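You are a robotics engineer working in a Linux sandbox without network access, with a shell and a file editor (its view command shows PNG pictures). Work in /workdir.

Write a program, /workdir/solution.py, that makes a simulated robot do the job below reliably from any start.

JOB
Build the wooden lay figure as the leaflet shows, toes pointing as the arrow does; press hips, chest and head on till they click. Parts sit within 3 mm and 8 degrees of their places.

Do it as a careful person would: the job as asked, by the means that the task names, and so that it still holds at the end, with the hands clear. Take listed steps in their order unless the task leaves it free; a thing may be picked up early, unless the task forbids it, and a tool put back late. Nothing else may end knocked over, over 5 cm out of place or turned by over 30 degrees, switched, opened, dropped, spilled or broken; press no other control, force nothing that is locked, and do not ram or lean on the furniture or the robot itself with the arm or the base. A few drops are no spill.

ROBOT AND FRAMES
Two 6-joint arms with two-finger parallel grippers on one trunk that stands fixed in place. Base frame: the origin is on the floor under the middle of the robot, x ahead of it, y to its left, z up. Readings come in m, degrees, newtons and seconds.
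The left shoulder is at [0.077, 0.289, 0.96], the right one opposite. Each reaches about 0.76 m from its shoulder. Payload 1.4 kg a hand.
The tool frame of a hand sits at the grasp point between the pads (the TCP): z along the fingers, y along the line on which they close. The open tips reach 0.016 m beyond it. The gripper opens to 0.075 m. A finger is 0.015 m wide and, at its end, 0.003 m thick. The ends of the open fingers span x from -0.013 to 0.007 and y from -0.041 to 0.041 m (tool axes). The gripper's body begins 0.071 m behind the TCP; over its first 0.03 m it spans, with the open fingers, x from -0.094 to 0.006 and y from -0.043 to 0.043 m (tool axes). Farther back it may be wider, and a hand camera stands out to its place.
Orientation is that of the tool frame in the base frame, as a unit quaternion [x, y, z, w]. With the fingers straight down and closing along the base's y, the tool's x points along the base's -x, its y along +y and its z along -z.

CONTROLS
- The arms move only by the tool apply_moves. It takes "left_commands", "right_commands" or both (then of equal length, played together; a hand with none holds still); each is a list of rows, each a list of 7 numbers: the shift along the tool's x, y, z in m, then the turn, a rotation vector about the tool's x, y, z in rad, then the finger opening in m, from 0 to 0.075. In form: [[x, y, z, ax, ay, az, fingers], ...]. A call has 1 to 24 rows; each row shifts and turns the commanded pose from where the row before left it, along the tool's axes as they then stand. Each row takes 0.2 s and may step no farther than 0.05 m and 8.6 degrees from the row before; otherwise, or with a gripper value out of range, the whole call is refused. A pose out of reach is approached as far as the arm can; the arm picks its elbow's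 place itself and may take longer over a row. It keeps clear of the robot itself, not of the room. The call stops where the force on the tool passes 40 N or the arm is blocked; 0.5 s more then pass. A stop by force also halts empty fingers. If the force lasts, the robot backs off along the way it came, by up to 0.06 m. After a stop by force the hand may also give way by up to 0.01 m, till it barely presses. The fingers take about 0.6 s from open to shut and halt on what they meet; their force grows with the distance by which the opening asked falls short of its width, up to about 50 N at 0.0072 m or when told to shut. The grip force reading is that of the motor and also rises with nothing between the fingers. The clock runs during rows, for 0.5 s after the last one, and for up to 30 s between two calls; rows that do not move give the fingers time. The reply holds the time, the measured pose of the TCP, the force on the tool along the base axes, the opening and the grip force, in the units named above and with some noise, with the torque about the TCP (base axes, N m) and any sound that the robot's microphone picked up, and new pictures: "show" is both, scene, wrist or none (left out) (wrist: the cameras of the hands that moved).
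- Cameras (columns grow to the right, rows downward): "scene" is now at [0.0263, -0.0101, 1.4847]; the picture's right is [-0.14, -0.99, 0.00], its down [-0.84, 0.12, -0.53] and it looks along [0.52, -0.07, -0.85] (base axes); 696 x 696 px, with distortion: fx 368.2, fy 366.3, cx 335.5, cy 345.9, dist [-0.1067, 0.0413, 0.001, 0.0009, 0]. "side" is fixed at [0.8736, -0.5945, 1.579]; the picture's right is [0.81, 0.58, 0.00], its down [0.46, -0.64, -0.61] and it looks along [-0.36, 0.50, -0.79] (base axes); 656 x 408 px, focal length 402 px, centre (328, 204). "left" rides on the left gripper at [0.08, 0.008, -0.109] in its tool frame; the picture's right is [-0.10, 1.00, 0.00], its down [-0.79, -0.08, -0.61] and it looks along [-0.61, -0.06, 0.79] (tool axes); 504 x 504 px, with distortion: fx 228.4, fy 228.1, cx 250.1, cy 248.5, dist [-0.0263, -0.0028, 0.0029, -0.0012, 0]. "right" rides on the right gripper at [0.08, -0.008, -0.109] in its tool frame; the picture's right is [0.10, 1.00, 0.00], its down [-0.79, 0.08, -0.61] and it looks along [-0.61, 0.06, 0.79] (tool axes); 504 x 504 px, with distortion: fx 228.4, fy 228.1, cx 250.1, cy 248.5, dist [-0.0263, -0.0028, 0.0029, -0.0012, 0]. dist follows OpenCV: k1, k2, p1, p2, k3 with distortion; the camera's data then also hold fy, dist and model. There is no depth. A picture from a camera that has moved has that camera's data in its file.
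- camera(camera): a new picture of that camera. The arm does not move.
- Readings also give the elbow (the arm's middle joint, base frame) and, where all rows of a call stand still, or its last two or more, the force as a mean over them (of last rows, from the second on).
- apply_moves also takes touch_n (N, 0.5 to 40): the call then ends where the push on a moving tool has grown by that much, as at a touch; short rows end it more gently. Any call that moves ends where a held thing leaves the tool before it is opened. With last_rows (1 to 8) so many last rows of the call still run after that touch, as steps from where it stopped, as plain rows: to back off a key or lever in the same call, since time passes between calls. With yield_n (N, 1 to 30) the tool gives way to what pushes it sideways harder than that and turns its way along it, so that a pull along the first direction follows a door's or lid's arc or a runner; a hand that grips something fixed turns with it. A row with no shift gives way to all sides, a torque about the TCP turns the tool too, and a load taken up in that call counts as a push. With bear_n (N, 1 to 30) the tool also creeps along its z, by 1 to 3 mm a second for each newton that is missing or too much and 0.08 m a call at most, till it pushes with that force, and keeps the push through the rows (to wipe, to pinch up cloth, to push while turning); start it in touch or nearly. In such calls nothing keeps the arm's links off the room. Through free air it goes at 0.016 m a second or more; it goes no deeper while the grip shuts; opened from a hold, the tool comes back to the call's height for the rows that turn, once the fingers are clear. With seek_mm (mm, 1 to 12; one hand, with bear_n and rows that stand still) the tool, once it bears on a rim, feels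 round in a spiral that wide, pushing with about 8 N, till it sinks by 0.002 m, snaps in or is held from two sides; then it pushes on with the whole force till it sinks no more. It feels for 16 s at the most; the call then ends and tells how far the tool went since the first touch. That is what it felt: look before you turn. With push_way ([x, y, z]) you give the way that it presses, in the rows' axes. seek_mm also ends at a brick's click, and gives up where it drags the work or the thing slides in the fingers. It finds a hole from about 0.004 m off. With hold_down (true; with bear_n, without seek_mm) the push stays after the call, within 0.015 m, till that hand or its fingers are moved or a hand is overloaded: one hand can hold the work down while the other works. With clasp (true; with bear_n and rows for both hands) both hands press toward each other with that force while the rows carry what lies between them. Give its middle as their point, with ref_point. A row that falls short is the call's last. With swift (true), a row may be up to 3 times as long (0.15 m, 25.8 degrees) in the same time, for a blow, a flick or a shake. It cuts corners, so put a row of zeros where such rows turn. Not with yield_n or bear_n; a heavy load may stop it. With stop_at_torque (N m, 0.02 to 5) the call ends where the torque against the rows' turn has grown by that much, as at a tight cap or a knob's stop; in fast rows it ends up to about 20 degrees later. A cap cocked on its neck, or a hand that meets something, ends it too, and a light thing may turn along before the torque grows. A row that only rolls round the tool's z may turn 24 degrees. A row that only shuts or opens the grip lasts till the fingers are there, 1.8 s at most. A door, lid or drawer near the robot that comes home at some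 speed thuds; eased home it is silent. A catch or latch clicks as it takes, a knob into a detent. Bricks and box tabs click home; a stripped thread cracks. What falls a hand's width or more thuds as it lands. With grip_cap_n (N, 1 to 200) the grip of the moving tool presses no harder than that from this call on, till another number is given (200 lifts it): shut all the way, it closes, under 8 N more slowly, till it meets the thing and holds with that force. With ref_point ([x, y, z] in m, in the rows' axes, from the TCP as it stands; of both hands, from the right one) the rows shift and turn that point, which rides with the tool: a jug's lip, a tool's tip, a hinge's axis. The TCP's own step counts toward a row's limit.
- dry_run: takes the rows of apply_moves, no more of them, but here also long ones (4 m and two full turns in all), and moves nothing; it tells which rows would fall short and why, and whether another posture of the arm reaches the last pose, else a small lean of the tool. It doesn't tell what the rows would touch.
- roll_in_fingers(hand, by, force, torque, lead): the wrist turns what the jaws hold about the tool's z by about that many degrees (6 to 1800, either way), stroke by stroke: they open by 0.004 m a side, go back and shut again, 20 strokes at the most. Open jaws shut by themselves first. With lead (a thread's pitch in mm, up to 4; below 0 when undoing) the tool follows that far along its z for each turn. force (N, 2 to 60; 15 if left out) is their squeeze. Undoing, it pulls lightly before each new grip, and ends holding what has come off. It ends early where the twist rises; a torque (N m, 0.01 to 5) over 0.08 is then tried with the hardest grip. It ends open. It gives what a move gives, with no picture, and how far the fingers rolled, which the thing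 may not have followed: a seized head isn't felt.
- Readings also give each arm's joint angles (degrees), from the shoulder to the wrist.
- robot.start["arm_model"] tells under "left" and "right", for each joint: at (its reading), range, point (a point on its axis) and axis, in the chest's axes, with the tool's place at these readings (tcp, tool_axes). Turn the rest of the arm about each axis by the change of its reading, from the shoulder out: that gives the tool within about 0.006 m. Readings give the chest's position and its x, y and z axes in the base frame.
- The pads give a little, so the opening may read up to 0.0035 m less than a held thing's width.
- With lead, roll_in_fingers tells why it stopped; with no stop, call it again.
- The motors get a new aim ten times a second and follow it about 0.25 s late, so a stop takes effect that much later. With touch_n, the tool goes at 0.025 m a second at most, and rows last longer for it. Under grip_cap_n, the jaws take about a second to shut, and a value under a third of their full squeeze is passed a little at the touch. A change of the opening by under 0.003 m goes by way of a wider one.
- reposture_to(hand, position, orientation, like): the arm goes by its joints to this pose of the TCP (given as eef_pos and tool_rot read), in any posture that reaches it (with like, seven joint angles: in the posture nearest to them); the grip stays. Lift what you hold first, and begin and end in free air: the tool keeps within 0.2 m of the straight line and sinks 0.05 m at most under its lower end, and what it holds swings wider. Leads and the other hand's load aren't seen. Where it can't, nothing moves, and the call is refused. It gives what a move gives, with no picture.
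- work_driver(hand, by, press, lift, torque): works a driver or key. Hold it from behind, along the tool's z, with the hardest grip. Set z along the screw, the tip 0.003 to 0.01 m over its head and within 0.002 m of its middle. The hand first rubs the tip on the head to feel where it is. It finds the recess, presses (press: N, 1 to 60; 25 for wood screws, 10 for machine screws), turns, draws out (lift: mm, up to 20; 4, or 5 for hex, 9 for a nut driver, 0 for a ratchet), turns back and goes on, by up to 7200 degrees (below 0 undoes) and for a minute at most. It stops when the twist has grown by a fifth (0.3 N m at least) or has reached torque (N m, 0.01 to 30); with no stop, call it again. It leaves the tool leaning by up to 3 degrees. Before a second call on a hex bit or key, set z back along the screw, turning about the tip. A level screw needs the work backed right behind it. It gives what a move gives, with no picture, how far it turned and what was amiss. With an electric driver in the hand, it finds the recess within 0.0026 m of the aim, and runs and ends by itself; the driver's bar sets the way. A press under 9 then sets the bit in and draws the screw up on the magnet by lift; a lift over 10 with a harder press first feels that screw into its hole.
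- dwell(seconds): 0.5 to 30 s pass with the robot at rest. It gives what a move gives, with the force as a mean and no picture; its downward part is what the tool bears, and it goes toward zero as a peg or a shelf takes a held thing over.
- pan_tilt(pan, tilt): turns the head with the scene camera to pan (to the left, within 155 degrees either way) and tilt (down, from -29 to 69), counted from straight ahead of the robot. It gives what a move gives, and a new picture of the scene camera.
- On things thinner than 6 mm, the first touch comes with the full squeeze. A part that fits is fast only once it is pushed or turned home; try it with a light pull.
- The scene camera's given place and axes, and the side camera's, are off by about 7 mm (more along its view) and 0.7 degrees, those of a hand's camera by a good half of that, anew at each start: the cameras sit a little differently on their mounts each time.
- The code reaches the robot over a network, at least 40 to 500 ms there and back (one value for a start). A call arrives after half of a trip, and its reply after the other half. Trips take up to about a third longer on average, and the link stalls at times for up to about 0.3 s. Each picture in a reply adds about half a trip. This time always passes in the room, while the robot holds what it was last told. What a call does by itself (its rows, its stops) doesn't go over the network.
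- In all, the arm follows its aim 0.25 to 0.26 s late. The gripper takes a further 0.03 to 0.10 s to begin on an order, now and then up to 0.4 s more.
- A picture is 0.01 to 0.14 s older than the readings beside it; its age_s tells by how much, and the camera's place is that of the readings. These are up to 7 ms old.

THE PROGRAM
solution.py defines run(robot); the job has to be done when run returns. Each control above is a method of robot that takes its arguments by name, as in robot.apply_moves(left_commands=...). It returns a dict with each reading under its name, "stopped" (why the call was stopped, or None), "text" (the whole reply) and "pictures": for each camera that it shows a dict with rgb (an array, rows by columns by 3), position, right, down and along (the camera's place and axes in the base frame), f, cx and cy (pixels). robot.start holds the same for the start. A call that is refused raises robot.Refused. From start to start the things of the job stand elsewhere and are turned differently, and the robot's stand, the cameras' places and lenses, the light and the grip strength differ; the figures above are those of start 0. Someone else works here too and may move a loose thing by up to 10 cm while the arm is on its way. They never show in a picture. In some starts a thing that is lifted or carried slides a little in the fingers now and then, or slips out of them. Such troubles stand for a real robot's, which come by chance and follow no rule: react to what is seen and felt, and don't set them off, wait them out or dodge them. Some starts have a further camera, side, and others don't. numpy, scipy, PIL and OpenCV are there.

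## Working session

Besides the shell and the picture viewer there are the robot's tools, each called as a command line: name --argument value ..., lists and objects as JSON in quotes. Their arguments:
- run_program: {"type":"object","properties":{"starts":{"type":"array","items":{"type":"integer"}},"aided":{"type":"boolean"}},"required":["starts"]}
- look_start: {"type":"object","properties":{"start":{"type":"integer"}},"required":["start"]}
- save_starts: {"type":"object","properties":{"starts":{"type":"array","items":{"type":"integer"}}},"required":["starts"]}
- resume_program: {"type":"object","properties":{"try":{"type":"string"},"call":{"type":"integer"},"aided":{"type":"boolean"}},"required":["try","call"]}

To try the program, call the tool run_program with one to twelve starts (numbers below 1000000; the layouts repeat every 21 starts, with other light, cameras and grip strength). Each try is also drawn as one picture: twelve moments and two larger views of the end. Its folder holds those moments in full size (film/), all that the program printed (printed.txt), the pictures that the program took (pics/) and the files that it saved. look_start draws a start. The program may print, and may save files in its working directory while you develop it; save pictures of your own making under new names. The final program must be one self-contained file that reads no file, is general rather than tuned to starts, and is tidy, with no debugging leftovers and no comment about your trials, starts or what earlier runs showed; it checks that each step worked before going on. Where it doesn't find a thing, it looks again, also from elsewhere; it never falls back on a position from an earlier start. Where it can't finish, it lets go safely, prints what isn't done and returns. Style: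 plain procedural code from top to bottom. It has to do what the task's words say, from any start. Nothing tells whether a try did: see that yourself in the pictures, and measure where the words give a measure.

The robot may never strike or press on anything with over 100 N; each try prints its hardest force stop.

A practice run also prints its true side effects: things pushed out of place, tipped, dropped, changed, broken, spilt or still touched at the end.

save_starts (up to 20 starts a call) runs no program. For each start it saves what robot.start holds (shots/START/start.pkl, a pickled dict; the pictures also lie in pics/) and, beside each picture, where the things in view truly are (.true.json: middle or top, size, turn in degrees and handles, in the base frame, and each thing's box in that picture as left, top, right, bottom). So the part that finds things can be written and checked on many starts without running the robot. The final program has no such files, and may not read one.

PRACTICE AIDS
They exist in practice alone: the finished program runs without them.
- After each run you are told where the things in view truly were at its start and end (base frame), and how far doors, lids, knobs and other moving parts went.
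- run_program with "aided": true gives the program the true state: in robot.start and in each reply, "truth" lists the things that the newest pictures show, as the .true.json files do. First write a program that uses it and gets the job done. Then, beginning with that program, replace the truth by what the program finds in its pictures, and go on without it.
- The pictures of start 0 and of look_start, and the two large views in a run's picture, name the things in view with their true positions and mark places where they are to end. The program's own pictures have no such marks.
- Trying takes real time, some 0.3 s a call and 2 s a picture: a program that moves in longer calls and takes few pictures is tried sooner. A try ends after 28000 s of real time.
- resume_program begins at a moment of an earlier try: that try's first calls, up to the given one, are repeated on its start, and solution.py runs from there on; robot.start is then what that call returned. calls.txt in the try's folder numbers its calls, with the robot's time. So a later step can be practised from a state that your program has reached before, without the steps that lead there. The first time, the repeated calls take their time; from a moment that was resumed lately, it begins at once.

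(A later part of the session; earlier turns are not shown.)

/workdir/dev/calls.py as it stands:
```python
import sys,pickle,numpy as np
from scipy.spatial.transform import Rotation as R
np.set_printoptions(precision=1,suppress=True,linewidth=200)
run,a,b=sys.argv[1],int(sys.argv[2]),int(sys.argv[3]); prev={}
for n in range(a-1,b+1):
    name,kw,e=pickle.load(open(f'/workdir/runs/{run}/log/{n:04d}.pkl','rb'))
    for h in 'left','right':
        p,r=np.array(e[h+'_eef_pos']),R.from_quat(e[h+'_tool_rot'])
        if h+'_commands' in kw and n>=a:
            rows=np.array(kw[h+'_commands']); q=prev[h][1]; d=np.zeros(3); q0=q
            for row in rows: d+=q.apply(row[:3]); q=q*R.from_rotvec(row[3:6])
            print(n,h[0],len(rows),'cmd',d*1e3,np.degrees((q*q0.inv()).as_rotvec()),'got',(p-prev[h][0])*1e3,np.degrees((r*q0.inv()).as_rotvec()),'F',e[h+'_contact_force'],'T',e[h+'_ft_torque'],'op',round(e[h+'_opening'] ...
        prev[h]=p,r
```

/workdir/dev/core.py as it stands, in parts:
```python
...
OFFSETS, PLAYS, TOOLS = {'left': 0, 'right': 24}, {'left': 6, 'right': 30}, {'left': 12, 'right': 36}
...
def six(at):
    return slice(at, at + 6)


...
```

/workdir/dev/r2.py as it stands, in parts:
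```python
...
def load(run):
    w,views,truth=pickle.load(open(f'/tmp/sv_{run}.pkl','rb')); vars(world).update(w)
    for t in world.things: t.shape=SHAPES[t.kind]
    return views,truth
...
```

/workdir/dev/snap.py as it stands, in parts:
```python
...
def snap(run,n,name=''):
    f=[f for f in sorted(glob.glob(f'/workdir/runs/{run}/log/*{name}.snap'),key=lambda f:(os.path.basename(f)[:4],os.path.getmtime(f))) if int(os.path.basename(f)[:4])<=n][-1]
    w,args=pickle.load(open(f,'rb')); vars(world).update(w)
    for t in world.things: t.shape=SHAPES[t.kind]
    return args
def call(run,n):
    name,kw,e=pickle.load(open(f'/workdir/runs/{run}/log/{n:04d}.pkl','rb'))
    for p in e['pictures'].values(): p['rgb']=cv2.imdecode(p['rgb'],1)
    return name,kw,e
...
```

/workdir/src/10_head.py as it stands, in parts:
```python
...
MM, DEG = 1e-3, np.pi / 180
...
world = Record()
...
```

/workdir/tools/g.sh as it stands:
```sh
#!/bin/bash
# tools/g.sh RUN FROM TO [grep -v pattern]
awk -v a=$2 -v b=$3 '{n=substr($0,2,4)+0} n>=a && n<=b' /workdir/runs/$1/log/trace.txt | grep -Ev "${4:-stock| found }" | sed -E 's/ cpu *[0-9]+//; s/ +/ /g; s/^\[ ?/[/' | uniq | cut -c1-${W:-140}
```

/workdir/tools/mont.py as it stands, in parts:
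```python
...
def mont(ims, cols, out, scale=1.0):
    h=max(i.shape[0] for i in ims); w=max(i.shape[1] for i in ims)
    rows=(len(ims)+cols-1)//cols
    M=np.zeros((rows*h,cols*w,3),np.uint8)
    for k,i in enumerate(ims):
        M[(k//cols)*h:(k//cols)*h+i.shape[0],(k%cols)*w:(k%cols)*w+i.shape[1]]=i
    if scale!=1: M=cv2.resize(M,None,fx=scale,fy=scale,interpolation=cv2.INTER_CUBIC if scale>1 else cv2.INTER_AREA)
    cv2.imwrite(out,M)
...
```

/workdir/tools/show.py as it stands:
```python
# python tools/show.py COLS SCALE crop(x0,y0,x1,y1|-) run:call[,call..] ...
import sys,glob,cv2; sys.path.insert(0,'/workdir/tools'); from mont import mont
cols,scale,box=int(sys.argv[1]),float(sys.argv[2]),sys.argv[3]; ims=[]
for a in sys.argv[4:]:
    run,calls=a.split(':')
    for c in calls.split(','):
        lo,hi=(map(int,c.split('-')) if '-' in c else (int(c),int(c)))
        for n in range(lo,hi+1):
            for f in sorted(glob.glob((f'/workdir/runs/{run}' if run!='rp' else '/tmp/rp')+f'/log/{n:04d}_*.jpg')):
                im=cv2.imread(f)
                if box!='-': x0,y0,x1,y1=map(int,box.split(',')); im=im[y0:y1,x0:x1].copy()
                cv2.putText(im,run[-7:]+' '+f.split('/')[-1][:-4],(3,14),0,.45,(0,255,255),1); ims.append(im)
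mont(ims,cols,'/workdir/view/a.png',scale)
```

```bash
cd /workdir; W=150 tools/g.sh 032_start35 455 600 "stock| found |recover|CAUGHT| turn " | head -90; tail -12 runs/032_start35/log/trace.txt | cut -c1-150
```

```text
[457 1051s] fit l+r waist 44/0.98 stand 35/0.97 hips 77/0.90 open 25.3
[460 1058s] fit l+r waist 43/0.98 stand 39/0.97 hips 77/0.83 open 25.3
[461 1060s] aim [ 1. -0. 4.5] [ 0.48 -1.74 0. ]
[462 1062s] aim [ 0.19 -0.4 2.92] [ 0.48 -1.74 0. ]
[463 1064s] lower [22.96 0.09 -0.5 25.79] [-0.4, -0.5, 2.7]
[464 1066s] lower [17. -0.22 -2.69 23.21] [-1.3, -0.3, 2.0]
[465 1067s] fit l+r waist 41/0.73 stand 41/0.98 hips 77/0.94 open 24.8
[465 1067s] mouth [ 1.22 -5.47 -2.21]
[468 1074s] fit l+r waist 41/0.85 stand 35/0.97 hips 77/0.90 open 24.0
[471 1082s] fit l+r waist 38/0.92 stand 59/1.00 hips 75/0.83 open 24.0
[472 1084s] aim [0.61 0.54 5.64] [-0.48 1.74 0. ]
[473 1086s] aim [ 0.5 -0.27 4.48] [-0.48 1.74 0. ]
[474 1088s] lower [25.99 0.98 -0.62 30.38] [1.0, 0.7, 3.0]
[475 1089s] fit l+r waist 36/0.94 stand 59/1.00 hips 77/0.91 open 24.0
[475 1089s] mouth [ 1.18 -0.8 4.25]
[479 1100s] fit l+r waist 40/0.82 stand 21/1.00 hips 81/0.93 open 24.0
[482 1106s] fit l+r waist 40/0.82 stand 25/1.00 hips 81/0.84 open 24.0
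[483 1109s] aim [0.88 0.19 6.07] [0. 0. 0.]
[484 1111s] aim [ 0.39 -0.18 4.56] [0. 0. 0.]
[485 1113s] lower [26.04 0.5 -0.57 30.3 ] [-0.8, 0.6, 0.7]
[486 1114s] fit l+r waist 40/0.85 stand 24/1.00 hips 81/0.84 open 24.0
[486 1114s] mouth [ 0.72 -0.04 4.63]
[489 1120s] fit l+r waist 41/0.83 stand 23/1.00 hips 81/0.93 open 24.0
[492 1126s] fit l+r waist 41/0.83 stand 25/1.00 hips 81/0.90 open 24.0
[493 1129s] aim [ 0.28 -0.77 4.83] [1.54 0.42 0. ]
[494 1131s] aim [ 0.67 -1.95 3.63] [1.54 0.42 0. ]
[495 1132s] aim [ 1.06 -2.28 3.33] [1.54 0.42 0. ]
[496 1134s] aim [ 1.15 -1.99 3.24] [1.54 0.42 0. ]
[499 1140s] fit l+r waist 41/0.83 stand 24/1.00 hips 81/0.94 open 24.0
[502 1146s] fit l+r waist 41/0.85 stand 25/1.00 hips 81/0.90 open 24.0
[503 1149s] aim [ 0.09 -0.26 5.31] [-1.54 -0.42 0. ]
[504 1151s] lower [26.54 1.44 -2.04 29.09] [1.1, 0.8, 0.4]
[505 1153s] lower [21.77 3.73 -2.25 25.46] [1.2, 0.9, 2.3]
[506 1154s] fit l+r waist 41/0.73 stand 23/1.00 hips 82/0.91 open 24.0
[506 1154s] mouth [ 2.14 -2.78 -0.62]
[509 1161s] fit l+r waist 40/0.82 stand 21/1.00 hips 80/0.94 open 24.0
[512 1168s] fit l+r waist 41/0.85 stand 21/1.00 hips 81/0.89 open 24.0
[513 1171s] aim [-0.16 -0.68 3.35] [ 0.79 -2.89 0. ]
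[514 1173s] lower [25.23 0.47 -0.12 27.09] [-0.2, -0.7, -0.1]
[515 1175s] lower [21.12 0.1 -0.59 21.99] [0.7, 0.2, 0.4]
[516 1177s] lower [17. 0.13 -1.04 21.52] [-1.6, -1.2, 2.3]
[517 1178s] fit l+r waist 41/0.80 stand 25/1.00 hips 82/0.89 open 24.0
[517 1178s] mouth [-0.04 -0.46 -4.12]
[517 1178s] seat waist@[0.42, -0.004, 0.942] lean1 waist seat [0.417, -0.004, 0.92] 
[518 1181s] lower [ 2. 0.15 -2.15 19.68] [-2.3, -0.6, 5.3]
[522 1188s] fit l+r waist 57/0.68 stand 29/1.00 hips 138/0.80
[522 1188s] seated waist [22.06 0. ]
[522 1188s] inspect waist seat [0.417, -0.003, 0.92]
[527 1206s] fit l+r waist 67/0.39 stand 63/0.87
[527 1206s] SETBACK the waist is not where it should be
[558 1274s] inspect waist seat [0.418, -0.004, 0.92]
[562 1287s] fit l+r waist 72/0.04 stand 56/1.00
[562 1287s] SETBACK the waist is not where it should be
[565 1297s] end; real 2021 MB 287
                ~^^^^^^^^^
  File "solution.py", line 1595, in take_stock
    shown, share = support(thing, [scene])
                   ~~~~~~~^^^^^^^^^^^^^^^^
  File "solution.py", line 747, in support
    at = [t.at for t in world.things if part_of(t, thing)]
                                        ~~~~~~~^^^^^^^^^^
  File "solution.py", line 424, in part_of
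    return thing is base or base is not world.stand and thing.state == 'mounted' and part_of(thing.parent.parent, base)
                                                                                             ^^^^^^^^^^^^^^^^^^^
AttributeError: 'NoneType' object has no attribute 'parent'
[ 565   1297s cpu 124] end; real 2021 MB 287
```

```bash
cd /workdir; W=150 tools/g.sh 032_start35 400 456 "stock| found |recover|CAUGHT| turn " | head -90; python tools/show.py 4 0.9 230,230,560,560 032_start35:433,436,441,446,457,517,527
```

```text
[400 928s] aim [-0.22 0.56 2.89] [0. 0. 0.]
[401 930s] lower [ 9.94 0.63 0.05 11.97] [2.3, 0.6, 2.0]
[402 932s] lower [ 4. -0.2 -0.58 7.09] [0.8, 1.2, 0.2]
[403 933s] fit l+r hips 88/0.98 stand 106/0.87 open 5.1
[403 933s] mouth [ 0.61 0.04 -6.52]
[403 933s] seat hips@[0.417, -0.004, 0.896] lean0 hips seat [0.417, -0.005, 0.889] 
[404 936s] push 1.5 [-0.57 -0.19 2.58]
[408 942s] fit l+r hips 92/0.95 stand 107/0.86 hips 92/0.95
[408 942s] seated hips [2.23 0.37]
[408 942s] press hips seat [0.417, -0.005, 0.889]
[408 942s] press with right [ 0.01 270. 20. 2.51]
[412 953s] fit r stand 60/0.97 hips 48/0.96
[414 958s] fit r stand 61/0.90 hips 48/0.94
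[416 963s] press 0 [0.9 0.26 0.75] [0. 0. 0.] [-0.3, 0.9, 1.2]
[417 963s] ['heard: snap'] None
[417 965s] press 1 [ 0.07 -0.4 -0.75] [-0.54 -0.16 0. ] [-1.1, -1.7, 0.7]
[421 972s] fit r stand 59/0.92 hips 46/0.96
[421 972s] pick waist@[0.572, -0.451, 0.736] lean32 right cost 2.1 tilt 45
[423 980s] fit r waist 33/0.91
[426 986s] fit r waist 40/0.95
[427 989s] miss [-0.79 0.72 -0.68]
[431 996s] fit r waist 32/1.00 open 25.4
[431 996s] thread waist@[0.569, -0.451, 0.759] lean39 waist seat [0.417, -0.004, 0.919]
[434 1006s] fit l+r waist 44/0.93 stand 39/0.97 hips 77/0.87 open 25.4
[437 1012s] fit l+r waist 43/0.98 stand 38/1.00 hips 77/0.88 open 25.4
[438 1015s] aim [-0.27 -0.4 4.34] [0. 0. 0.]
[439 1017s] lower [25.89 0.83 -0.13 26.66] [2.5, 2.4, 0.6]
[440 1019s] lower [21.45 0.97 -0.97 25.14] [-0.8, -0.2, 2.2]
[441 1020s] fit l+r waist 42/0.95 stand 42/1.00 hips 77/0.92 open 25.4
[441 1020s] mouth [ 1.49 -0.64 -0.76]
[444 1026s] fit l+r waist 43/0.98 stand 38/0.95 hips 77/0.87 open 25.4
[447 1032s] fit l+r waist 43/0.95 stand 40/0.97 hips 77/0.86 open 25.4
[448 1035s] aim [0.63 0.7 4.48] [0. 0. 0.]
[449 1036s] aim [-0.51 -0.62 3.49] [0. 0. 0.]
[450 1038s] aim [-0.17 1.06 2.39] [0. 0. 0.]
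[451 1040s] aim [0.69 1.02 3.12] [0. 0. 0.]
[452 1042s] lower [25.08 -0.07 -0.77 27.81] [2.3, 2.4, 0.8]
[453 1044s] lower [21.04 0.2 -0.87 24.87] [-0.6, -0.3, 1.0]
[454 1044s] fit l+r waist 42/0.98 stand 42/0.98 hips 77/0.94 open 25.3
[454 1044s] mouth [ 0.95 -0.53 -1.23]
```

View /workdir/view/a.png

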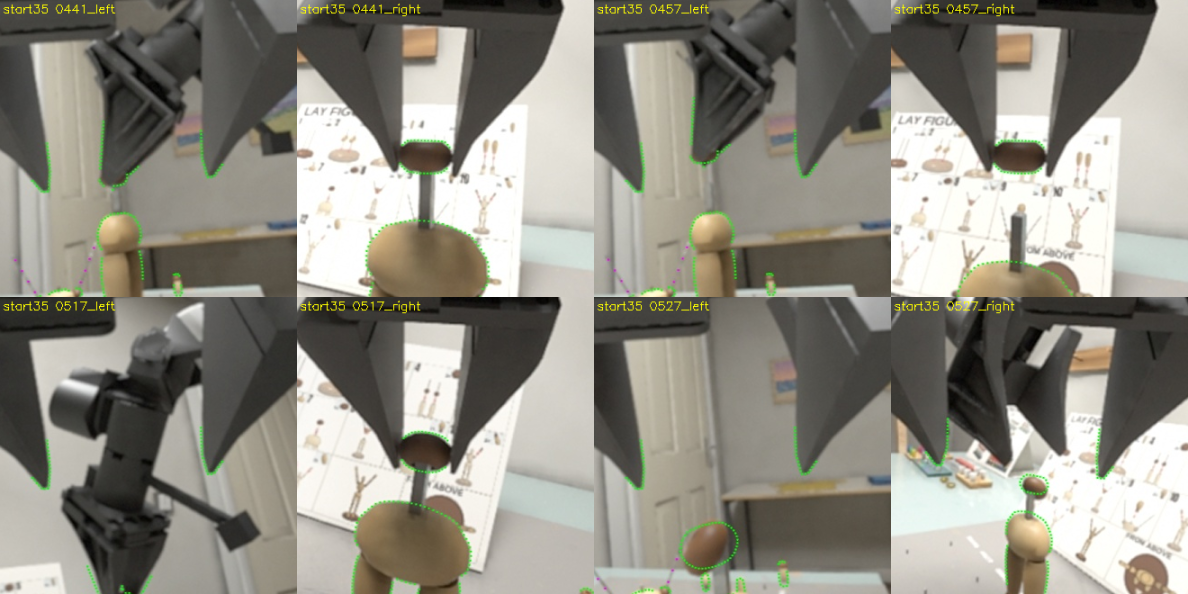

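```bash
cd /workdir; python - <<'EOF'
import json,glob
for k in range(20):
    seen={}
    for g in glob.glob(f'/workdir/shots/{k}/pics/*.true.json'):
        j=json.load(open(g)); j=j if isinstance(j,list) else j['things']
        for t in j:
            if t.get('tilt',0)>3: seen[tuple(t['centre'])]=(t['name'],t['centre'],t['tilt'],t['yaw'],t.get('up'))
    if seen: print(k,*seen.values())
print(j[1])
EOF
python tools/show.py 3 2.2 280,240,480,440 032_start35:423,426,431,434,527 ; grep -n "def part_of" -A3 src/*.py; sed -n 60,194p src/57_recognise.py
```

```text
1 ('knee ball', [0.566, 0.458, 0.738], 102, -22.0, None)
2 ('wooden foot', [0.562, 0.404, 0.738], 95, 52.0, None)
10 ('waist ball', [0.407, -0.51, 0.74], 38, 68.0, None)
12 ('wooden forearm', [0.399, -0.371, 0.736], 94, -2.0, None)
14 ('waist ball', [0.574, -0.458, 0.741], 42, 144.0, None)
{'name': 'waist ball', 'centre': [0.735, -0.102, 0.746], 'size': [0.027, 0.027, 0.014], 'yaw': 132.0, 'tilt': 0, 'foot_top_z': [0.739, 0.753]}
src/40_filter.py:120:def part_of(thing, base):
src/40_filter.py-121-    """Whether the thing is the base or, where that is a part of the trunk, rides on it."""
src/40_filter.py-122-    return thing is base or base is not world.stand and thing.state == 'mounted' and part_of(thing.parent.parent, base)
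src/40_filter.py-123-
def carve(views, signs):
    """Places on the table where all views that can tell show wood."""
    xs, ys = np.arange(-.3, .33, .002), np.arange(-.49, .55, .002)
    points = apply(pose(world.mat), grid(xs, ys, [.003]))
    wood, bare = np.zeros((2, len(points)), np.float32)
    for view, sign in zip(views, signs):
        value = sample(cv2.GaussianBlur(sign.max(2), (0, 0), 1), project(view, points)[0])
        shown = cv2.resize(np.uint8(visible(view, points.reshape(len(xs), len(ys), 3)[::4, ::4].reshape(-1, 3), .006))
                           .reshape(-(-len(xs) // 4), -1), (len(ys), len(xs)), interpolation=cv2.INTER_NEAREST).ravel()
        wood += shown * (value > .15)
        bare += shown * (value < -.4)
    solid = (wood >= min(2, len(views))) & (wood > 3 * bare)
    _, _, stats, centres = cv2.connectedComponentsWithStats(np.uint8(solid).reshape(len(xs), len(ys)))
    places = [apply(pose(world.mat), np.array([xs[0] + i * .002, ys[0] + j * .002, 0]))
              for (j, i), area in zip(centres[1:], stats[1:, cv2.CC_STAT_AREA]) if area >= 6]
    return [np.r_[place[:2], level(place)] for place in places]


def cover(view, sums, shape, poses, offsets):
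    """The evidence inside the shape's outline for each pose and offset, in square metres."""
    centre = poses[:, :3, 3].mean(0)
    pixels, depth = project(view, centre + np.r_[np.zeros((1, 3)), offsets])
    main, total = SIGNS[shape.pieces[0][0]], 0
    for points, sign in [(shape.points, main)] + [(p, .7 * (SIGNS[m] - main)) for m, p in shape.pieces[1:]]:
        flat = project(view, apply(poses, points[::2 * (len(points) // 200) + 1]).reshape(-1, 3))[0].reshape(len(poses), -1, 2)
        height = np.ptp(flat[..., 1], axis=1)[:, None]
        rows = flat[..., 1].min(1)[:, None] + height * SCAN_LINES
        limits = ((flat @ AROUND.T).max(1)[:, None] - rows[..., None] * AROUND[:, 1]) / AROUND[:, 0]
        left, right = limits[..., AROUND[:, 0] < 0].max(2), limits[..., AROUND[:, 0] > 0].min(2)
        before, through = (sample(sums, np.float32(np.stack([x - .5, rows], -1))[:, None] + np.float32(pixels[1:] - pixels[0])[:, None])
                           for x in (left, right))
        total = total + (through - before).mean(2) @ sign * height
    return total * (depth[0] / view.focal[0]) ** 2


def guesses(sights, place, kinds):
    """The kinds and resting poses near a place that explain most wood; no two of them are alike."""
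    options, chosen = [], []
    for kind in kinds:
        poses = shift(place) @ resting_poses(SHAPES[kind], 24)
        scores = np.mean([cover(*sight, SHAPES[kind], poses, NEARBY) for sight in sights[:3]], axis=0)
        options += [(score.max() * (1 + .3 * upright(T)), kind, shift(NEARBY[score.argmax()]) @ T) for T, score in zip(poses, scores)]
    for score, kind, T in sorted(options, key=lambda option: -option[0]):
        if score > 0 and len(chosen) < 12 and not any(k == kind and turned_alike(SHAPES[k], T, S) for k, S in chosen):
            chosen.append((kind, T))
    return chosen


def sights_of(place, views, sums):
    """The sharpest views that show a place, each with its sums of evidence along the rows."""
    probes = place + grid([-.008, .008], [-.008, .008], [.005, .035])
    sights = [(v, s) for v, s in zip(views, sums) if visible(v, probes).all()]
    sights.sort(key=lambda sight: -sharpness(sight[0], place))
    return [sight for sight in sights[:4] if sharpness(sight[0], place) > .5 * sharpness(sights[0][0], place)]


def rest_doubt(shape, T, mm, degrees):
    lying = not upright(T)
    return spread([mm, mm, .3 + lying], [.2 + 6 * lying, .2 + 6 * lying, degrees * (lying or shape.ways > 0)])


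def set_loose(thing, T, mm, degrees):
    """Anchors a thing as resting on the table, its place known to so many millimetres and degrees."""
    anchor(thing, 'loose', None, T, rest_doubt(thing.shape, T, mm, degrees), apply(T, thing.shape.middle))


def surface_misfit(view, shape, T, slip):
    """How badly the shades of wood, and the dark mouth of a bore, agree with a shape at this pose."""
    centres = project(view, apply(T, np.array([points.mean(0) for _, points in shape.pieces])))[0] + slip
    light, dark = (sample(view.material[m], centres[:, None] + AROUND).mean(1) + 1 for m in (LIGHT, DARK))
    wrong = np.mean([np.clip((light[i] / dark[i]) ** (1 if m == DARK else -1) - 1, 0, 1) for i, (m, _) in enumerate(shape.pieces)
                     if m != BARE])
    facing = unit(view.T[:3, 3] - T[:3, 3]) @ T[:3, Z]
    if not shape.bored or abs(facing) < .35:
        return .15 * wrong + .05
    spots = [np.c_[AROUND * radius, np.full(len(AROUND), shape.height * (facing > 0))] for radius in (MM, 4 * MM)]
    hole, rim = (np.log(sample(view.rgb, project(view, apply(T, s))[0] + slip)[:, 0] + 3) for s in spots)
    return .15 * wrong + .15 * np.clip(1 - (np.median(rim) - hole.min()) / .4, 0, 1)


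def polish(views, shape, T):
    """Fits a resting shape to views that may each be a little off. Returns how badly it fits, and its pose."""
    middle = apply(T, shape.middle)
    scales = np.array([sharpness(view, middle) for view in views])
    sigma = np.r_[rest_doubt(shape, T, 5, 15), np.repeat(1.2 + scales * MM, 2)] + 1e-6
    x, start = np.zeros(len(sigma)), shift(middle)
    for reach in np.array([5, 3.5, 2.5, 2]) * MM:
        now, rows = nudged(start, x[:6]) @ inverse(start) @ T, []
        for i, view in enumerate(views):
            pieces = [(m, outline(view, apply(now, points))) for m, points in shape.pieces]
            for material, piece in [(m, piece) for m, piece in pieces if piece]:
                keep = in_picture(view, piece.pixels)
                for other in [p for m, p in pieces if p and p is not piece and BARE not in (m, material)]:
                    keep &= beyond(other, piece.pixels) > 1
                normals, A = piece.normals[keep], np.zeros((keep.sum(), len(x)))
                offsets, plain = find_edges(view, piece.pixels[keep] + x[6 + 2 * i:8 + 2 * i], normals, max(2, reach * scales[i]), material)
                A[:, :6], A[:, 6 + 2 * i:8 + 2 * i] = pixel_rates(view, piece.points[keep], normals), normals
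                A[:, 3:6] -= np.cross(middle, A[:, :3])
                rows.append(np.c_[A, offsets, plain, np.full(len(A), max(2, reach * scales[i]))])
        A, (offsets, plain, reaches) = np.vstack(rows)[:, :-3], np.vstack(rows)[:, -3:].T
        weighted = A.T * plain / (1 + (3 * offsets / reaches) ** 2) / (.4 * reaches) ** 2
        step = np.linalg.solve(weighted @ A + np.diag(sigma ** -2), weighted @ offsets - x / sigma ** 2)
        x += step
    T = nudged(start, x[:6]) @ inverse(start) @ T
    edges = np.where(plain, np.minimum(np.square((offsets - A @ step) / 1.5), 1), 1).mean()
    surface = np.mean([surface_misfit(view, shape, T, slip) for view, slip in zip(views, x[6:].reshape(-1, 2))])
    return edges + surface + .02 * np.square(x / sigma)[2:].mean() + .05 * (not upright(T)), T


def recognise(views, things):
    """Finds lost things in the views, the best fitting first, and marks those that leave doubt.
    Returns the places with wood that nothing explains."""
    signs = [evidence(v) for v in views]
    sums = [np.cumsum(s, axis=1) for s in signs]
    options, places = [], carve(views, signs)
    for place in places:
        sights = sights_of(place, views, sums)
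        for kind, T in guesses(sights, place, sorted({t.kind for t in things})) if sights else ():
            misfit, T = polish([view for view, _ in sights], SHAPES[kind], T)
            options.append(Record(misfit=misfit, T=T, kind=kind, place=place, well_seen=sharpness(sights[0][0], place) > 600))
    options.sort(key=lambda option: option.misfit)
    for option in options:
        thing = next((t for t in things if t.kind == option.kind and t.state == 'lost'), None)
        if thing and option.misfit < WORST_MISFIT and any(place is option.place for place in places) \
                and sphere_gap(moved(option.T, thing.shape.spheres), present_spheres()) > -.005:
            rival = min([1] + [o.misfit for o in options if o.place is option.place
                               and not (o.kind == option.kind and turned_alike(thing.shape, option.T, o.T))])
            if thing is world.stand and any(t.state == 'mounted' for t in world.things):
                option.T[:3, :3] = pose(thing)[:3, :3]
            set_loose(thing, option.T, 2.5, 7)
            thing.doubted = not (option.well_seen and upright(option.T) and option.misfit + .08 < rival
                                 and option.misfit < .25 + .2 * (thing is world.stand) and thing.kind != 'hand')
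            trace('  found', thing.kind, option.T[:3, 3] * 100, np.array([option.T[Z, Z], option.misfit, rival]), thing.doubted)
            places = [place for place in places if place is not option.place]
    return [place for place in places if sphere_gap(np.r_[place, 0][None], present_spheres()) > .012]
```

View /workdir/view/a.png

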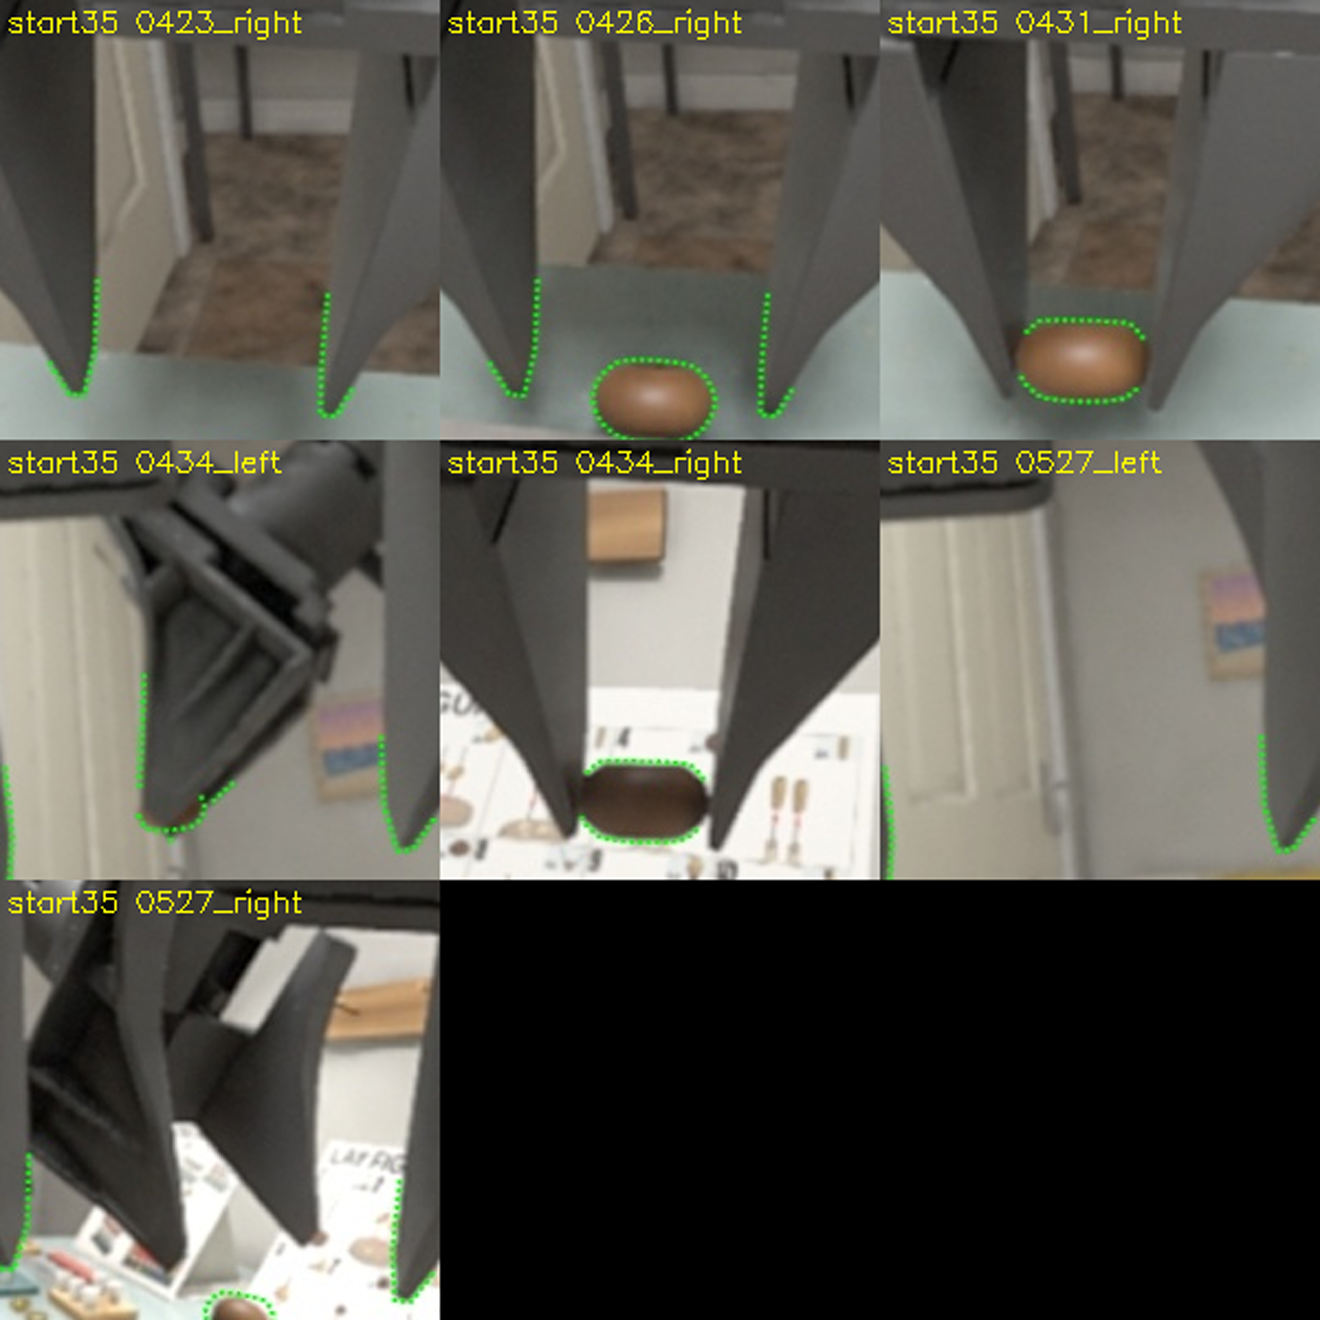

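```bash
cd /workdir; W=130 tools/g.sh 032_start40 829 892 "stock| found |recover|CAUGHT| turn " | head -90; python tools/show.py 4 0.9 200,230,560,590 032_start40:843,847,853,863,873,940
```

```text
[829 1843s] fit l+r forearm 63/0.98 stand 0/0.00 hips 442/0.99 chest 403/0.99 head 79/1.00
[829 1843s] seated forearm [-1.06 0. ]
[829 1843s] pick hand@[0.551, -0.346, 0.739] lean0 right cost 2.3 tilt 38
[832 1858s] fit r hand 35/1.00
[835 1865s] fit r hand 43/0.91
[836 1868s] miss [-3.01 -0.58 -0.24]
[837 1869s] miss [-2.35 -1.18 0.66]
[838 1871s] miss [ 0.56 -0.16 1.05]
[842 1877s] fit r hand 17/0.94 open 11.6
[842 1877s] thread hand@[0.547, -0.343, 0.762] lean1 hand seat [0.453, -0.081, 1.052]
[845 1886s] fit l+r hand 26/0.85 stand 18/1.00 hips 293/0.97 chest 241/0.97 head 39/0.97 open 11.6
[849 1894s] fit l+r hand 28/0.86 stand 18/1.00 hips 300/0.96 chest 243/0.95 head 39/0.87 open 12.2
[850 1898s] aim [-0.78 -0.74 3.85] [-0. 0. 0.]
[851 1900s] aim [0.71 0.21 3.9 ] [-0. 0. 0.]
[852 1902s] lower [10.6 -0.03 0.36 11.96] [1.8, -0.3, 1.5]
[853 1904s] lower [ 6.3 -0.67 0.86 11.27] [1.4, -1.8, 3.3]
[854 1905s] fit l+r hand 21/0.86 stand 26/1.00 hips 286/0.96 chest 234/0.95 head 34/1.00 open 12.2
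[854 1905s] mouth [0.6 2.53 2.54]
[857 1910s] fit l+r hand 26/0.92 stand 23/1.00 hips 289/0.99 chest 237/0.99 head 36/1.00 open 12.2
[861 1918s] fit l+r hand 26/0.92 stand 25/1.00 hips 292/0.96 chest 240/0.95 head 34/1.00 open 12.2
[862 1918s] ['heard: pop'] None
[862 1920s] aim [ 6.55 -0.56 -4.58] [-0. 0. 0.]
[863 1922s] aim [ 4.39 0.45 -2.08] [-0. 0. 0.]
[864 1924s] aim [ 3.38 -1.65 -3.35] [-0. 0. 0.]
[865 1926s] aim [ 2.84 -1.7 -1.77] [-0. 0. 0.]
[868 1930s] fit l+r hand 26/0.88 stand 18/1.00 hips 295/1.00 chest 241/1.00 head 37/1.00 open 12.2
[872 1939s] fit l+r hand 26/0.92 stand 28/1.00 hips 279/0.97 chest 221/0.96 head 35/1.00 open 12.2
[873 1942s] aim [ 27.25 -20.59 -37.19] [-1.8 0.01 0. ]
[874 1943s] aim [ 27.74 -20.58 -38.1 ] [-1.8 0.01 0. ]
[875 1945s] aim [ 27.84 -20.47 -38.16] [-1.8 0.01 0. ]
[876 1946s] aim [ 27.84 -20.47 -38.16] [-1.8 0.01 0. ]
[879 1951s] fit l+r hand 26/0.88 stand 35/1.00 hips 274/0.98 chest 221/0.97 head 36/1.00 open 12.2
[883 1959s] fit l+r hand 24/0.92 stand 32/1.00 hips 276/0.99 chest 219/0.99 head 40/0.97 open 12.2
[884 1962s] aim [ 26.11 -8.24 -41.62] [ 1.8 -0.01 -0. ]
[885 1963s] aim [ 26.06 -8.26 -41.54] [ 1.8 -0.01 -0. ]
[886 1964s] aim [ 25.18 -7.46 -39.97] [ 1.8 -0.01 -0. ]
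[887 1966s] aim [ 25.18 -7.46 -39.97] [ 1.8 -0.01 -0. ]
[891 1974s] fit l+r hand 25/0.76 stand 20/1.00 hips 300/0.97 chest 242/0.96 head 45/0.80 open 12.2Traceback (most recent call last):
  File "/workdir/tools/show.py", line 13, in <module>
    mont(ims,cols,'/workdir/view/a.png',scale)
    ~~~~^^^^^^^^^^^^^^^^^^^^^^^^^^^^^^^^^^^^^^
  File "/workdir/tools/mont.py", line 3, in mont
    h=max(i.shape[0] for i in ims); w=max(i.shape[1] for i in ims)
ValueError: max() iterable argument is empty
```

View /workdir/view/a.png

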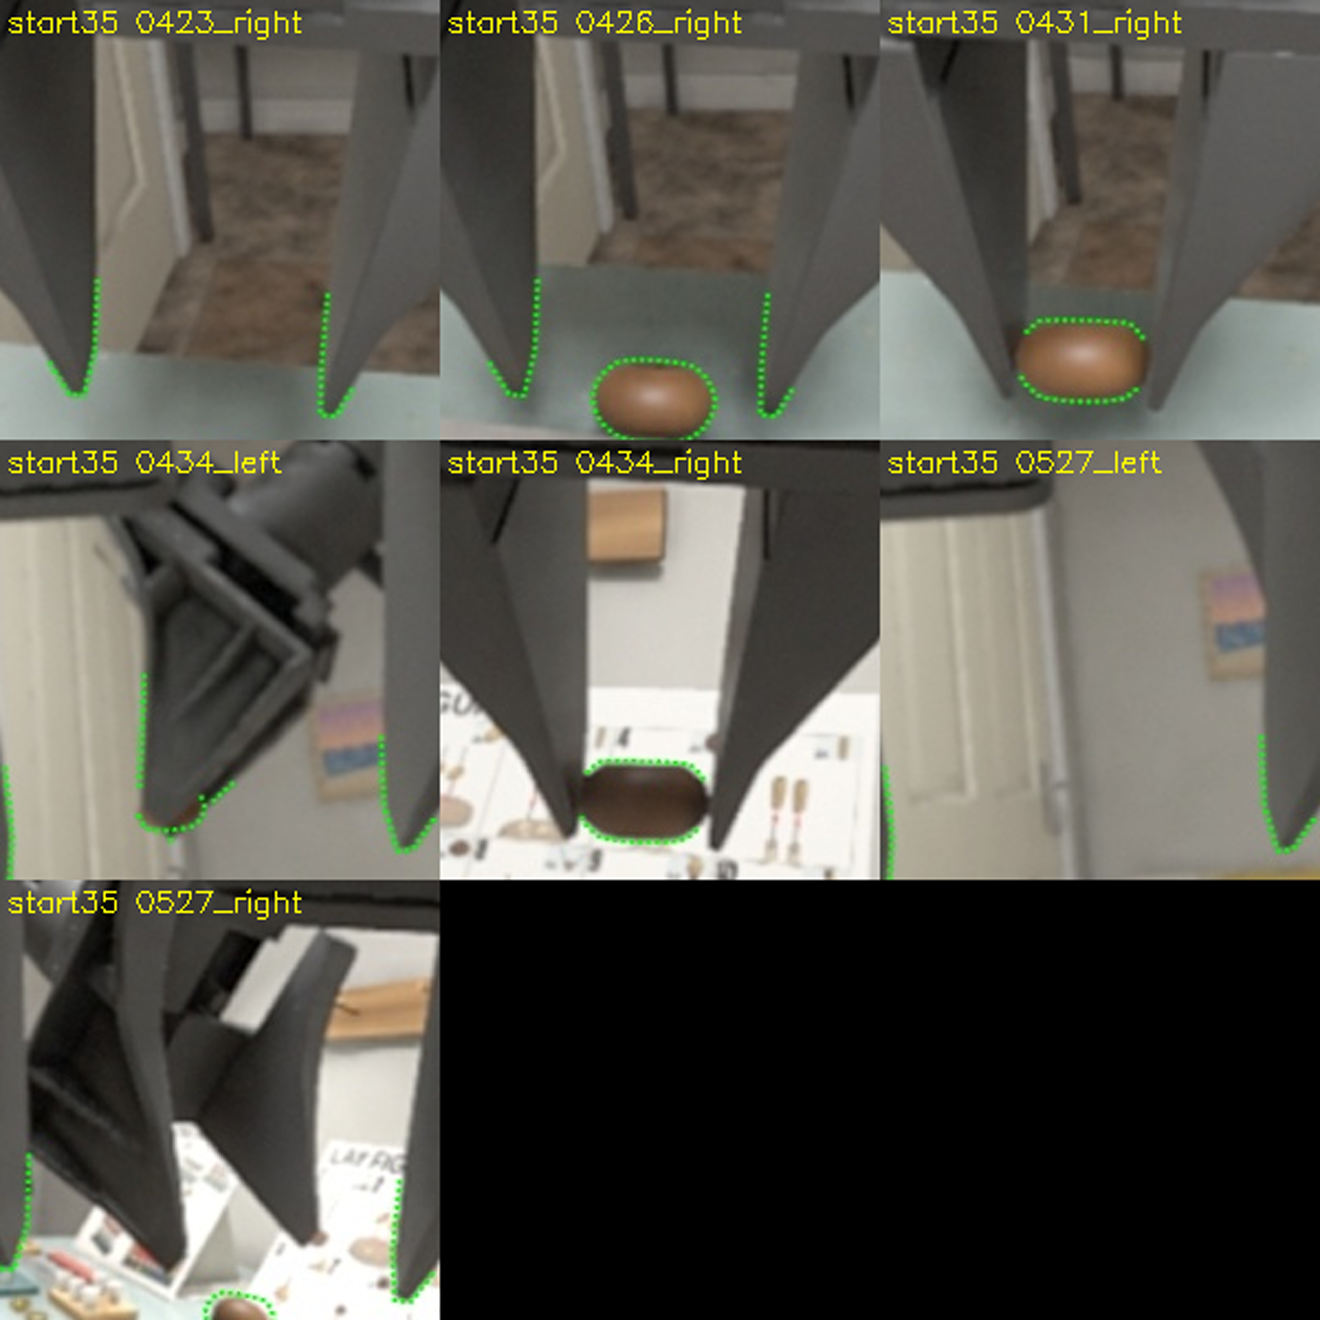

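```bash
cd /tmp/rp; export OMP_NUM_THREADS=1; python - <<'EOF'
import sys; sys.path.insert(0,'/workdir/dev')
from snap import *
th,step=snap('032_start40',842,'thread'); print(world.x[six(OFFSETS['right'])]/DEG)
for n in list(range(843,877)):
    name,kw,e=call('032_start40',n)
    if 'right_commands' in kw: print(n,len(kw['right_commands']),e['right_joint angles'],e['right_contact_force'],[l for l in e['text'].split('\n') if 'short' in l or 'reach' in l])
EOF
cd /workdir;  python tools/show.py 4 0.9 200,230,560,590 032_start40:845,854,861,872
```

```text
[0.61 0.15 0.28 0.34 0.41 0.29]
843 14 [7.4, 26.9, 0.0, 58.0, 77.5, 25.6, -70.9] [4.9, -0.7, 2.8] []
845 1 [7.4, 27.0, 0.0, 58.0, 77.5, 25.6, -71.1] [0.5, -0.6, -0.4] []
846 8 [8.1, 25.4, 0.0, 61.2, 75.1, 25.6, -70.4] [-1.3, -0.7, -0.5] []
847 8 [8.7, 24.4, 0.0, 64.5, 70.4, 25.7, -68.0] [1.2, -0.6, 0.8] []
848 1 [8.8, 24.1, 0.0, 65.3, 69.7, 25.7, -67.8] [2.7, -1.1, 0.1] []
849 1 [8.7, 24.1, 0.0, 65.3, 69.7, 25.7, -67.8] [1.8, -0.9, 1.0] []
850 13 [13.9, 30.6, 0.0, 48.0, 85.0, 40.4, -74.8] [6.0, -0.4, 2.8] []
851 5 [13.8, 30.8, 0.0, 47.8, 85.3, 40.8, -75.5] [-6.3, -0.5, -4.1] []
852 7 [14.1, 30.2, 0.0, 49.4, 83.8, 40.8, -75.1] [1.8, -0.3, 1.5] []
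853 7 [14.2, 29.7, 0.0, 50.4, 82.7, 40.8, -74.8] [1.4, -1.8, 3.3] []
854 1 [14.2, 29.7, 0.0, 50.4, 82.7, 40.8, -74.8] [1.5, -1.3, 2.5] []
855 17 [13.3, 31.2, 0.0, 43.9, 88.3, 40.8, -76.1] [1.2, 0.2, 0.9] ['right hand out of reach, approached as far as the arm can: row 14 (row 14: joint 4 at its end (1 is at the shoulder); short by 0.004 m and 0.0 degrees)']
856 1 [13.3, 31.2, 0.0, 43.9, 88.3, 40.8, -76.1] [0.8, 0.6, -0.1] []
857 1 [13.3, 31.2, 0.0, 43.9, 88.3, 40.8, -76.1] [1.7, -0.6, 0.5] []
858 8 [13.3, 31.1, 0.0, 45.6, 87.7, 39.8, -77.0] [-3.8, 0.2, -3.3] []
859 9 [13.4, 31.8, 0.0, 46.7, 87.4, 39.8, -77.3] [-0.4, 0.1, 0.0] []
860 1 [13.4, 31.8, 0.0, 46.7, 87.4, 39.8, -77.3] [0.1, -0.3, 0.5] []
861 1 [13.4, 31.8, 0.0, 46.7, 87.4, 39.8, -77.3] [-0.2, 0.0, 0.1] []
862 8 [13.4, 31.8, 0.0, 49.1, 85.7, 39.4, -77.0] [-0.3, -1.3, -0.5] []
863 7 [13.2, 31.6, 0.0, 48.9, 85.5, 38.8, -76.8] [4.4, 1.1, 2.2] []
864 5 [13.5, 31.3, 0.0, 49.6, 85.2, 38.8, -76.5] [2.3, 0.3, 0.5] []
865 4 [13.4, 31.3, 0.0, 49.2, 85.5, 38.8, -76.6] [-1.3, 0.0, -0.8] []
866 16 [13.0, 31.2, 0.0, 47.8, 87.3, 38.8, -76.6] [1.0, -0.3, 0.1] ['right hand out of reach, approached as far as the arm can: row 9 (row 9: joint 4 at its end (1 is at the shoulder); short by 0.004 m and 0.0 degrees)']
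867 1 [13.0, 31.2, 0.0, 47.8, 87.3, 38.8, -76.6] [1.4, 0.0, 0.0] []
868 1 [13.0, 31.1, 0.0, 47.8, 87.3, 38.8, -76.6] [0.4, 0.1, 1.5] []
869 14 [12.6, 34.5, 0.0, 49.3, 87.9, 36.6, -75.8] [0.6, -0.6, 0.3] []
870 11 [11.7, 36.4, 0.0, 48.9, 87.1, 36.2, -76.9] [0.2, 0.3, 0.8] []
871 1 [11.7, 36.4, 0.0, 48.9, 87.1, 36.2, -76.9] [-1.0, -0.7, 0.5] []
872 1 [11.7, 36.4, 0.0, 48.9, 87.1, 36.2, -76.9] [-1.2, 1.1, -0.2] []
873 8 [11.5, 37.7, 0.0, 49.1, 88.0, 35.3, -79.4] [-1.8, -0.6, -0.2] []
874 3 [11.5, 37.7, 0.0, 49.4, 87.9, 35.3, -79.4] [0.8, 1.4, 0.4] []
875 4 [11.4, 37.7, 0.0, 49.4, 87.9, 35.3, -79.5] [-1.4, 0.2, -0.2] []
876 4 [11.4, 37.7, 0.0, 49.4, 87.9, 35.3, -79.5] [-1.5, -0.5, -0.5] []
```

View /workdir/view/a.png

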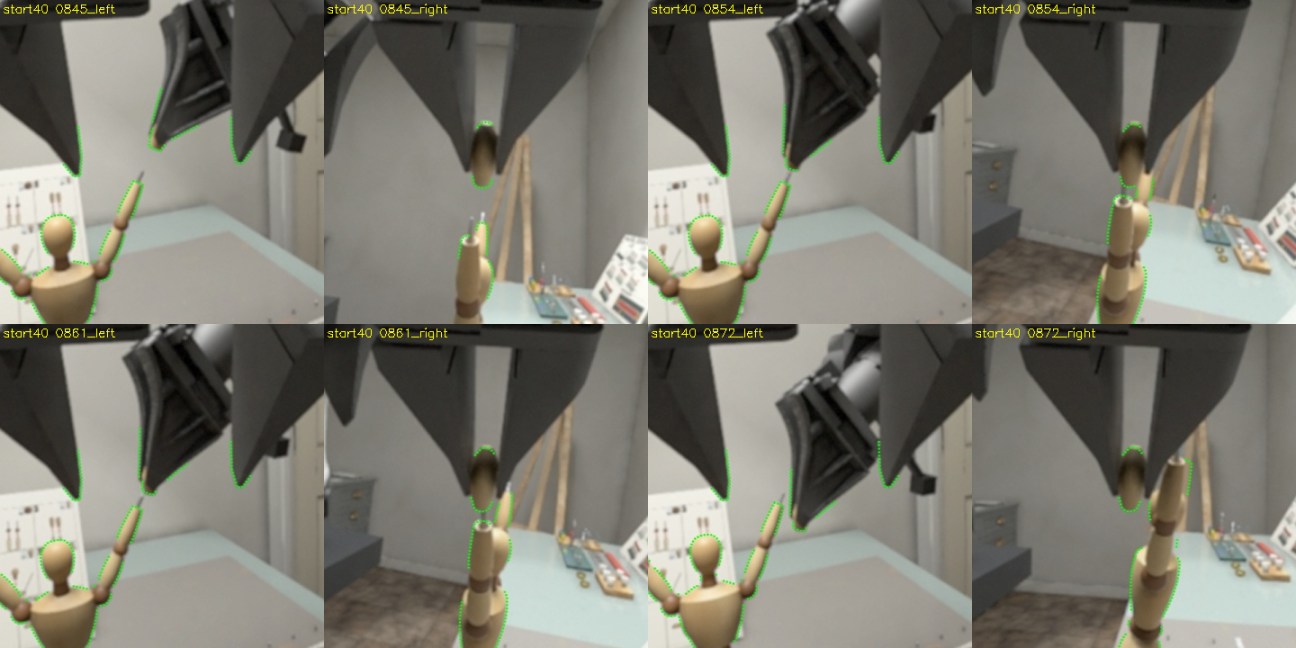

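```bash
cd /workdir; python - <<'EOF'
import sys,cv2,pickle,numpy as np
sys.path.insert(0,'tools'); from mont import mont
ims=[]
for cam,box in ('left',(205,215,275,305)),('right',(205,220,275,310)):
  for n in 842,845,849,854,857:
    e=pickle.load(open(f'runs/032_start40/log/{n:04d}.pkl','rb'))[2]
    if cam not in e['pictures']: ims.append(np.zeros((450,350,3),np.uint8)); continue
    im=cv2.imdecode(e['pictures'][cam]['rgb'],1)[::-1,::-1,::-1]; x0,y0,x1,y1=box
    im=cv2.resize((255*(im[y0:y1,x0:x1]/255.)**.6).astype(np.uint8),None,fx=5,fy=5,interpolation=cv2.INTER_CUBIC); cv2.putText(im,f'{n} {cam}',(3,14),0,.5,(0,255,255),1); ims.append(im)
mont(ims,5,'view/a.png',.8)
EOF
python dev/calls.py 032_start40 838 850 | sed -E 's/ +/ /g' | cut -c1-150
```

```text
838 r 5 cmd [-1.7 -0.1 -0.5] [0.2 0.1 0. ] got [-2.3 -0.1 -2.1] [ 0.3 -0.1 -0. ] F [0.5, -0.3, 0.4] T [0.01, 0.03, -0.02] op 34.0 
839 r 1 cmd [0. 0. 0.] [0. 0. 0.] got [-0.9 0.4 0. ] [0. 0.4 0. ] F [-1.0, 0.0, 0.7] T [0.01, -0.02, -0.03] op 15.7 
840 r 1 cmd [0. 0. 0.] [0. 0. 0.] got [ 0. -0.5 -0.2] [0. 0. 0.] F [0.8, -0.4, -0.4] T [0.01, -0.01, 0.0] op 11.6 
841 r 10 cmd [-0.7 0.1 29.7] [0. 0.3 0. ] got [-2.9 0.5 24.3] [ 0.1 0.6 -0. ] F [0.2, -0.7, -0.7] T [-0.02, -0.01, 0.02] op 11.6 
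842 r 1 cmd [0. 0. 0.] [0. 0. 0.] got [ 0. 0. -0.2] [ 0. 0. -0.1] F [0.0, 0.2, -0.8] T [-0.03, -0.01, 0.03] op 11.6 
843 r 14 cmd [-89.3 238.2 310.1] [ 24. -14.2 59.1] got [-87. 237.8 313. ] [ 23.7 -14. 58.7] F [4.9, -0.7, 2.8] T [-0.09, 0.0, -0.03] op 11.6 
844 l 17 cmd [ 43.8 -505.8 5.4] [ -1.1 0.9 -49.1] got [ 43.3 -505. 7.3] [ -1.4 1. -49.2] F [0.8, 1.1, -2.7] T [-0.02, 0.01, -0.05] op 74.8 
845 l 1 cmd [0. 0. 0.] [0. 0. 0.] got [-0.3 -0.4 -0.1] [0. 0. 0.] F [-0.1, 1.1, -0.5] T [-0.01, 0.02, -0.01] op 74.8 
845 r 1 cmd [0. 0. 0.] [0. 0. 0.] got [0. 0.1 0. ] [0. 0. 0.] F [0.5, -0.6, -0.4] T [-0.04, 0.01, -0.02] op 11.6 
846 r 8 cmd [-2.2 5.9 -3.1] [-0.2 -0.2 0.1] got [-4.3 4.7 -2.6] [ 0.1 -0.4 0.4] F [-1.3, -0.7, -0.5] T [0.02, 0.01, -0.02] op 11.6 
847 r 8 cmd [ 0.9 3.9 -7.1] [ 0.3 0. -0.3] got [ 1.9 5.1 -6.4] [ 0.4 -0.1 -0.4] F [1.2, -0.6, 0.8] T [0.01, 0.02, 0.01] op 11.6 
848 r 1 cmd [0. 0. 0.] [-0. 0. 0.] got [-0.3 0.3 -1.2] [0. 0. 0.] F [2.7, -1.1, 0.1] T [0.04, 0.0, 0.06] op 12.2 
849 l 1 cmd [0. 0. 0.] [0. 0. 0.] got [0. 0. 0.] [0. 0. 0.] F [-0.2, 0.7, -1.1] T [0.0, 0.03, -0.01] op 74.8 
849 r 1 cmd [0. 0. 0.] [-0. 0. 0.] got [ 0.1 -0.2 -0.3] [-0.1 0. -0.2] F [1.8, -0.9, 1.0] T [0.0, 0.0, 0.01] op 12.2 
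850 r 13 cmd [-1. 5.6 -3.3] [-15. -4.3 4.1] got [-1.3 5.1 -1.3] [-14.7 -4.2 4.2] F [6.0, -0.4, 2.8] T [0.03, 0.02, 0.05] op 12.2 
```

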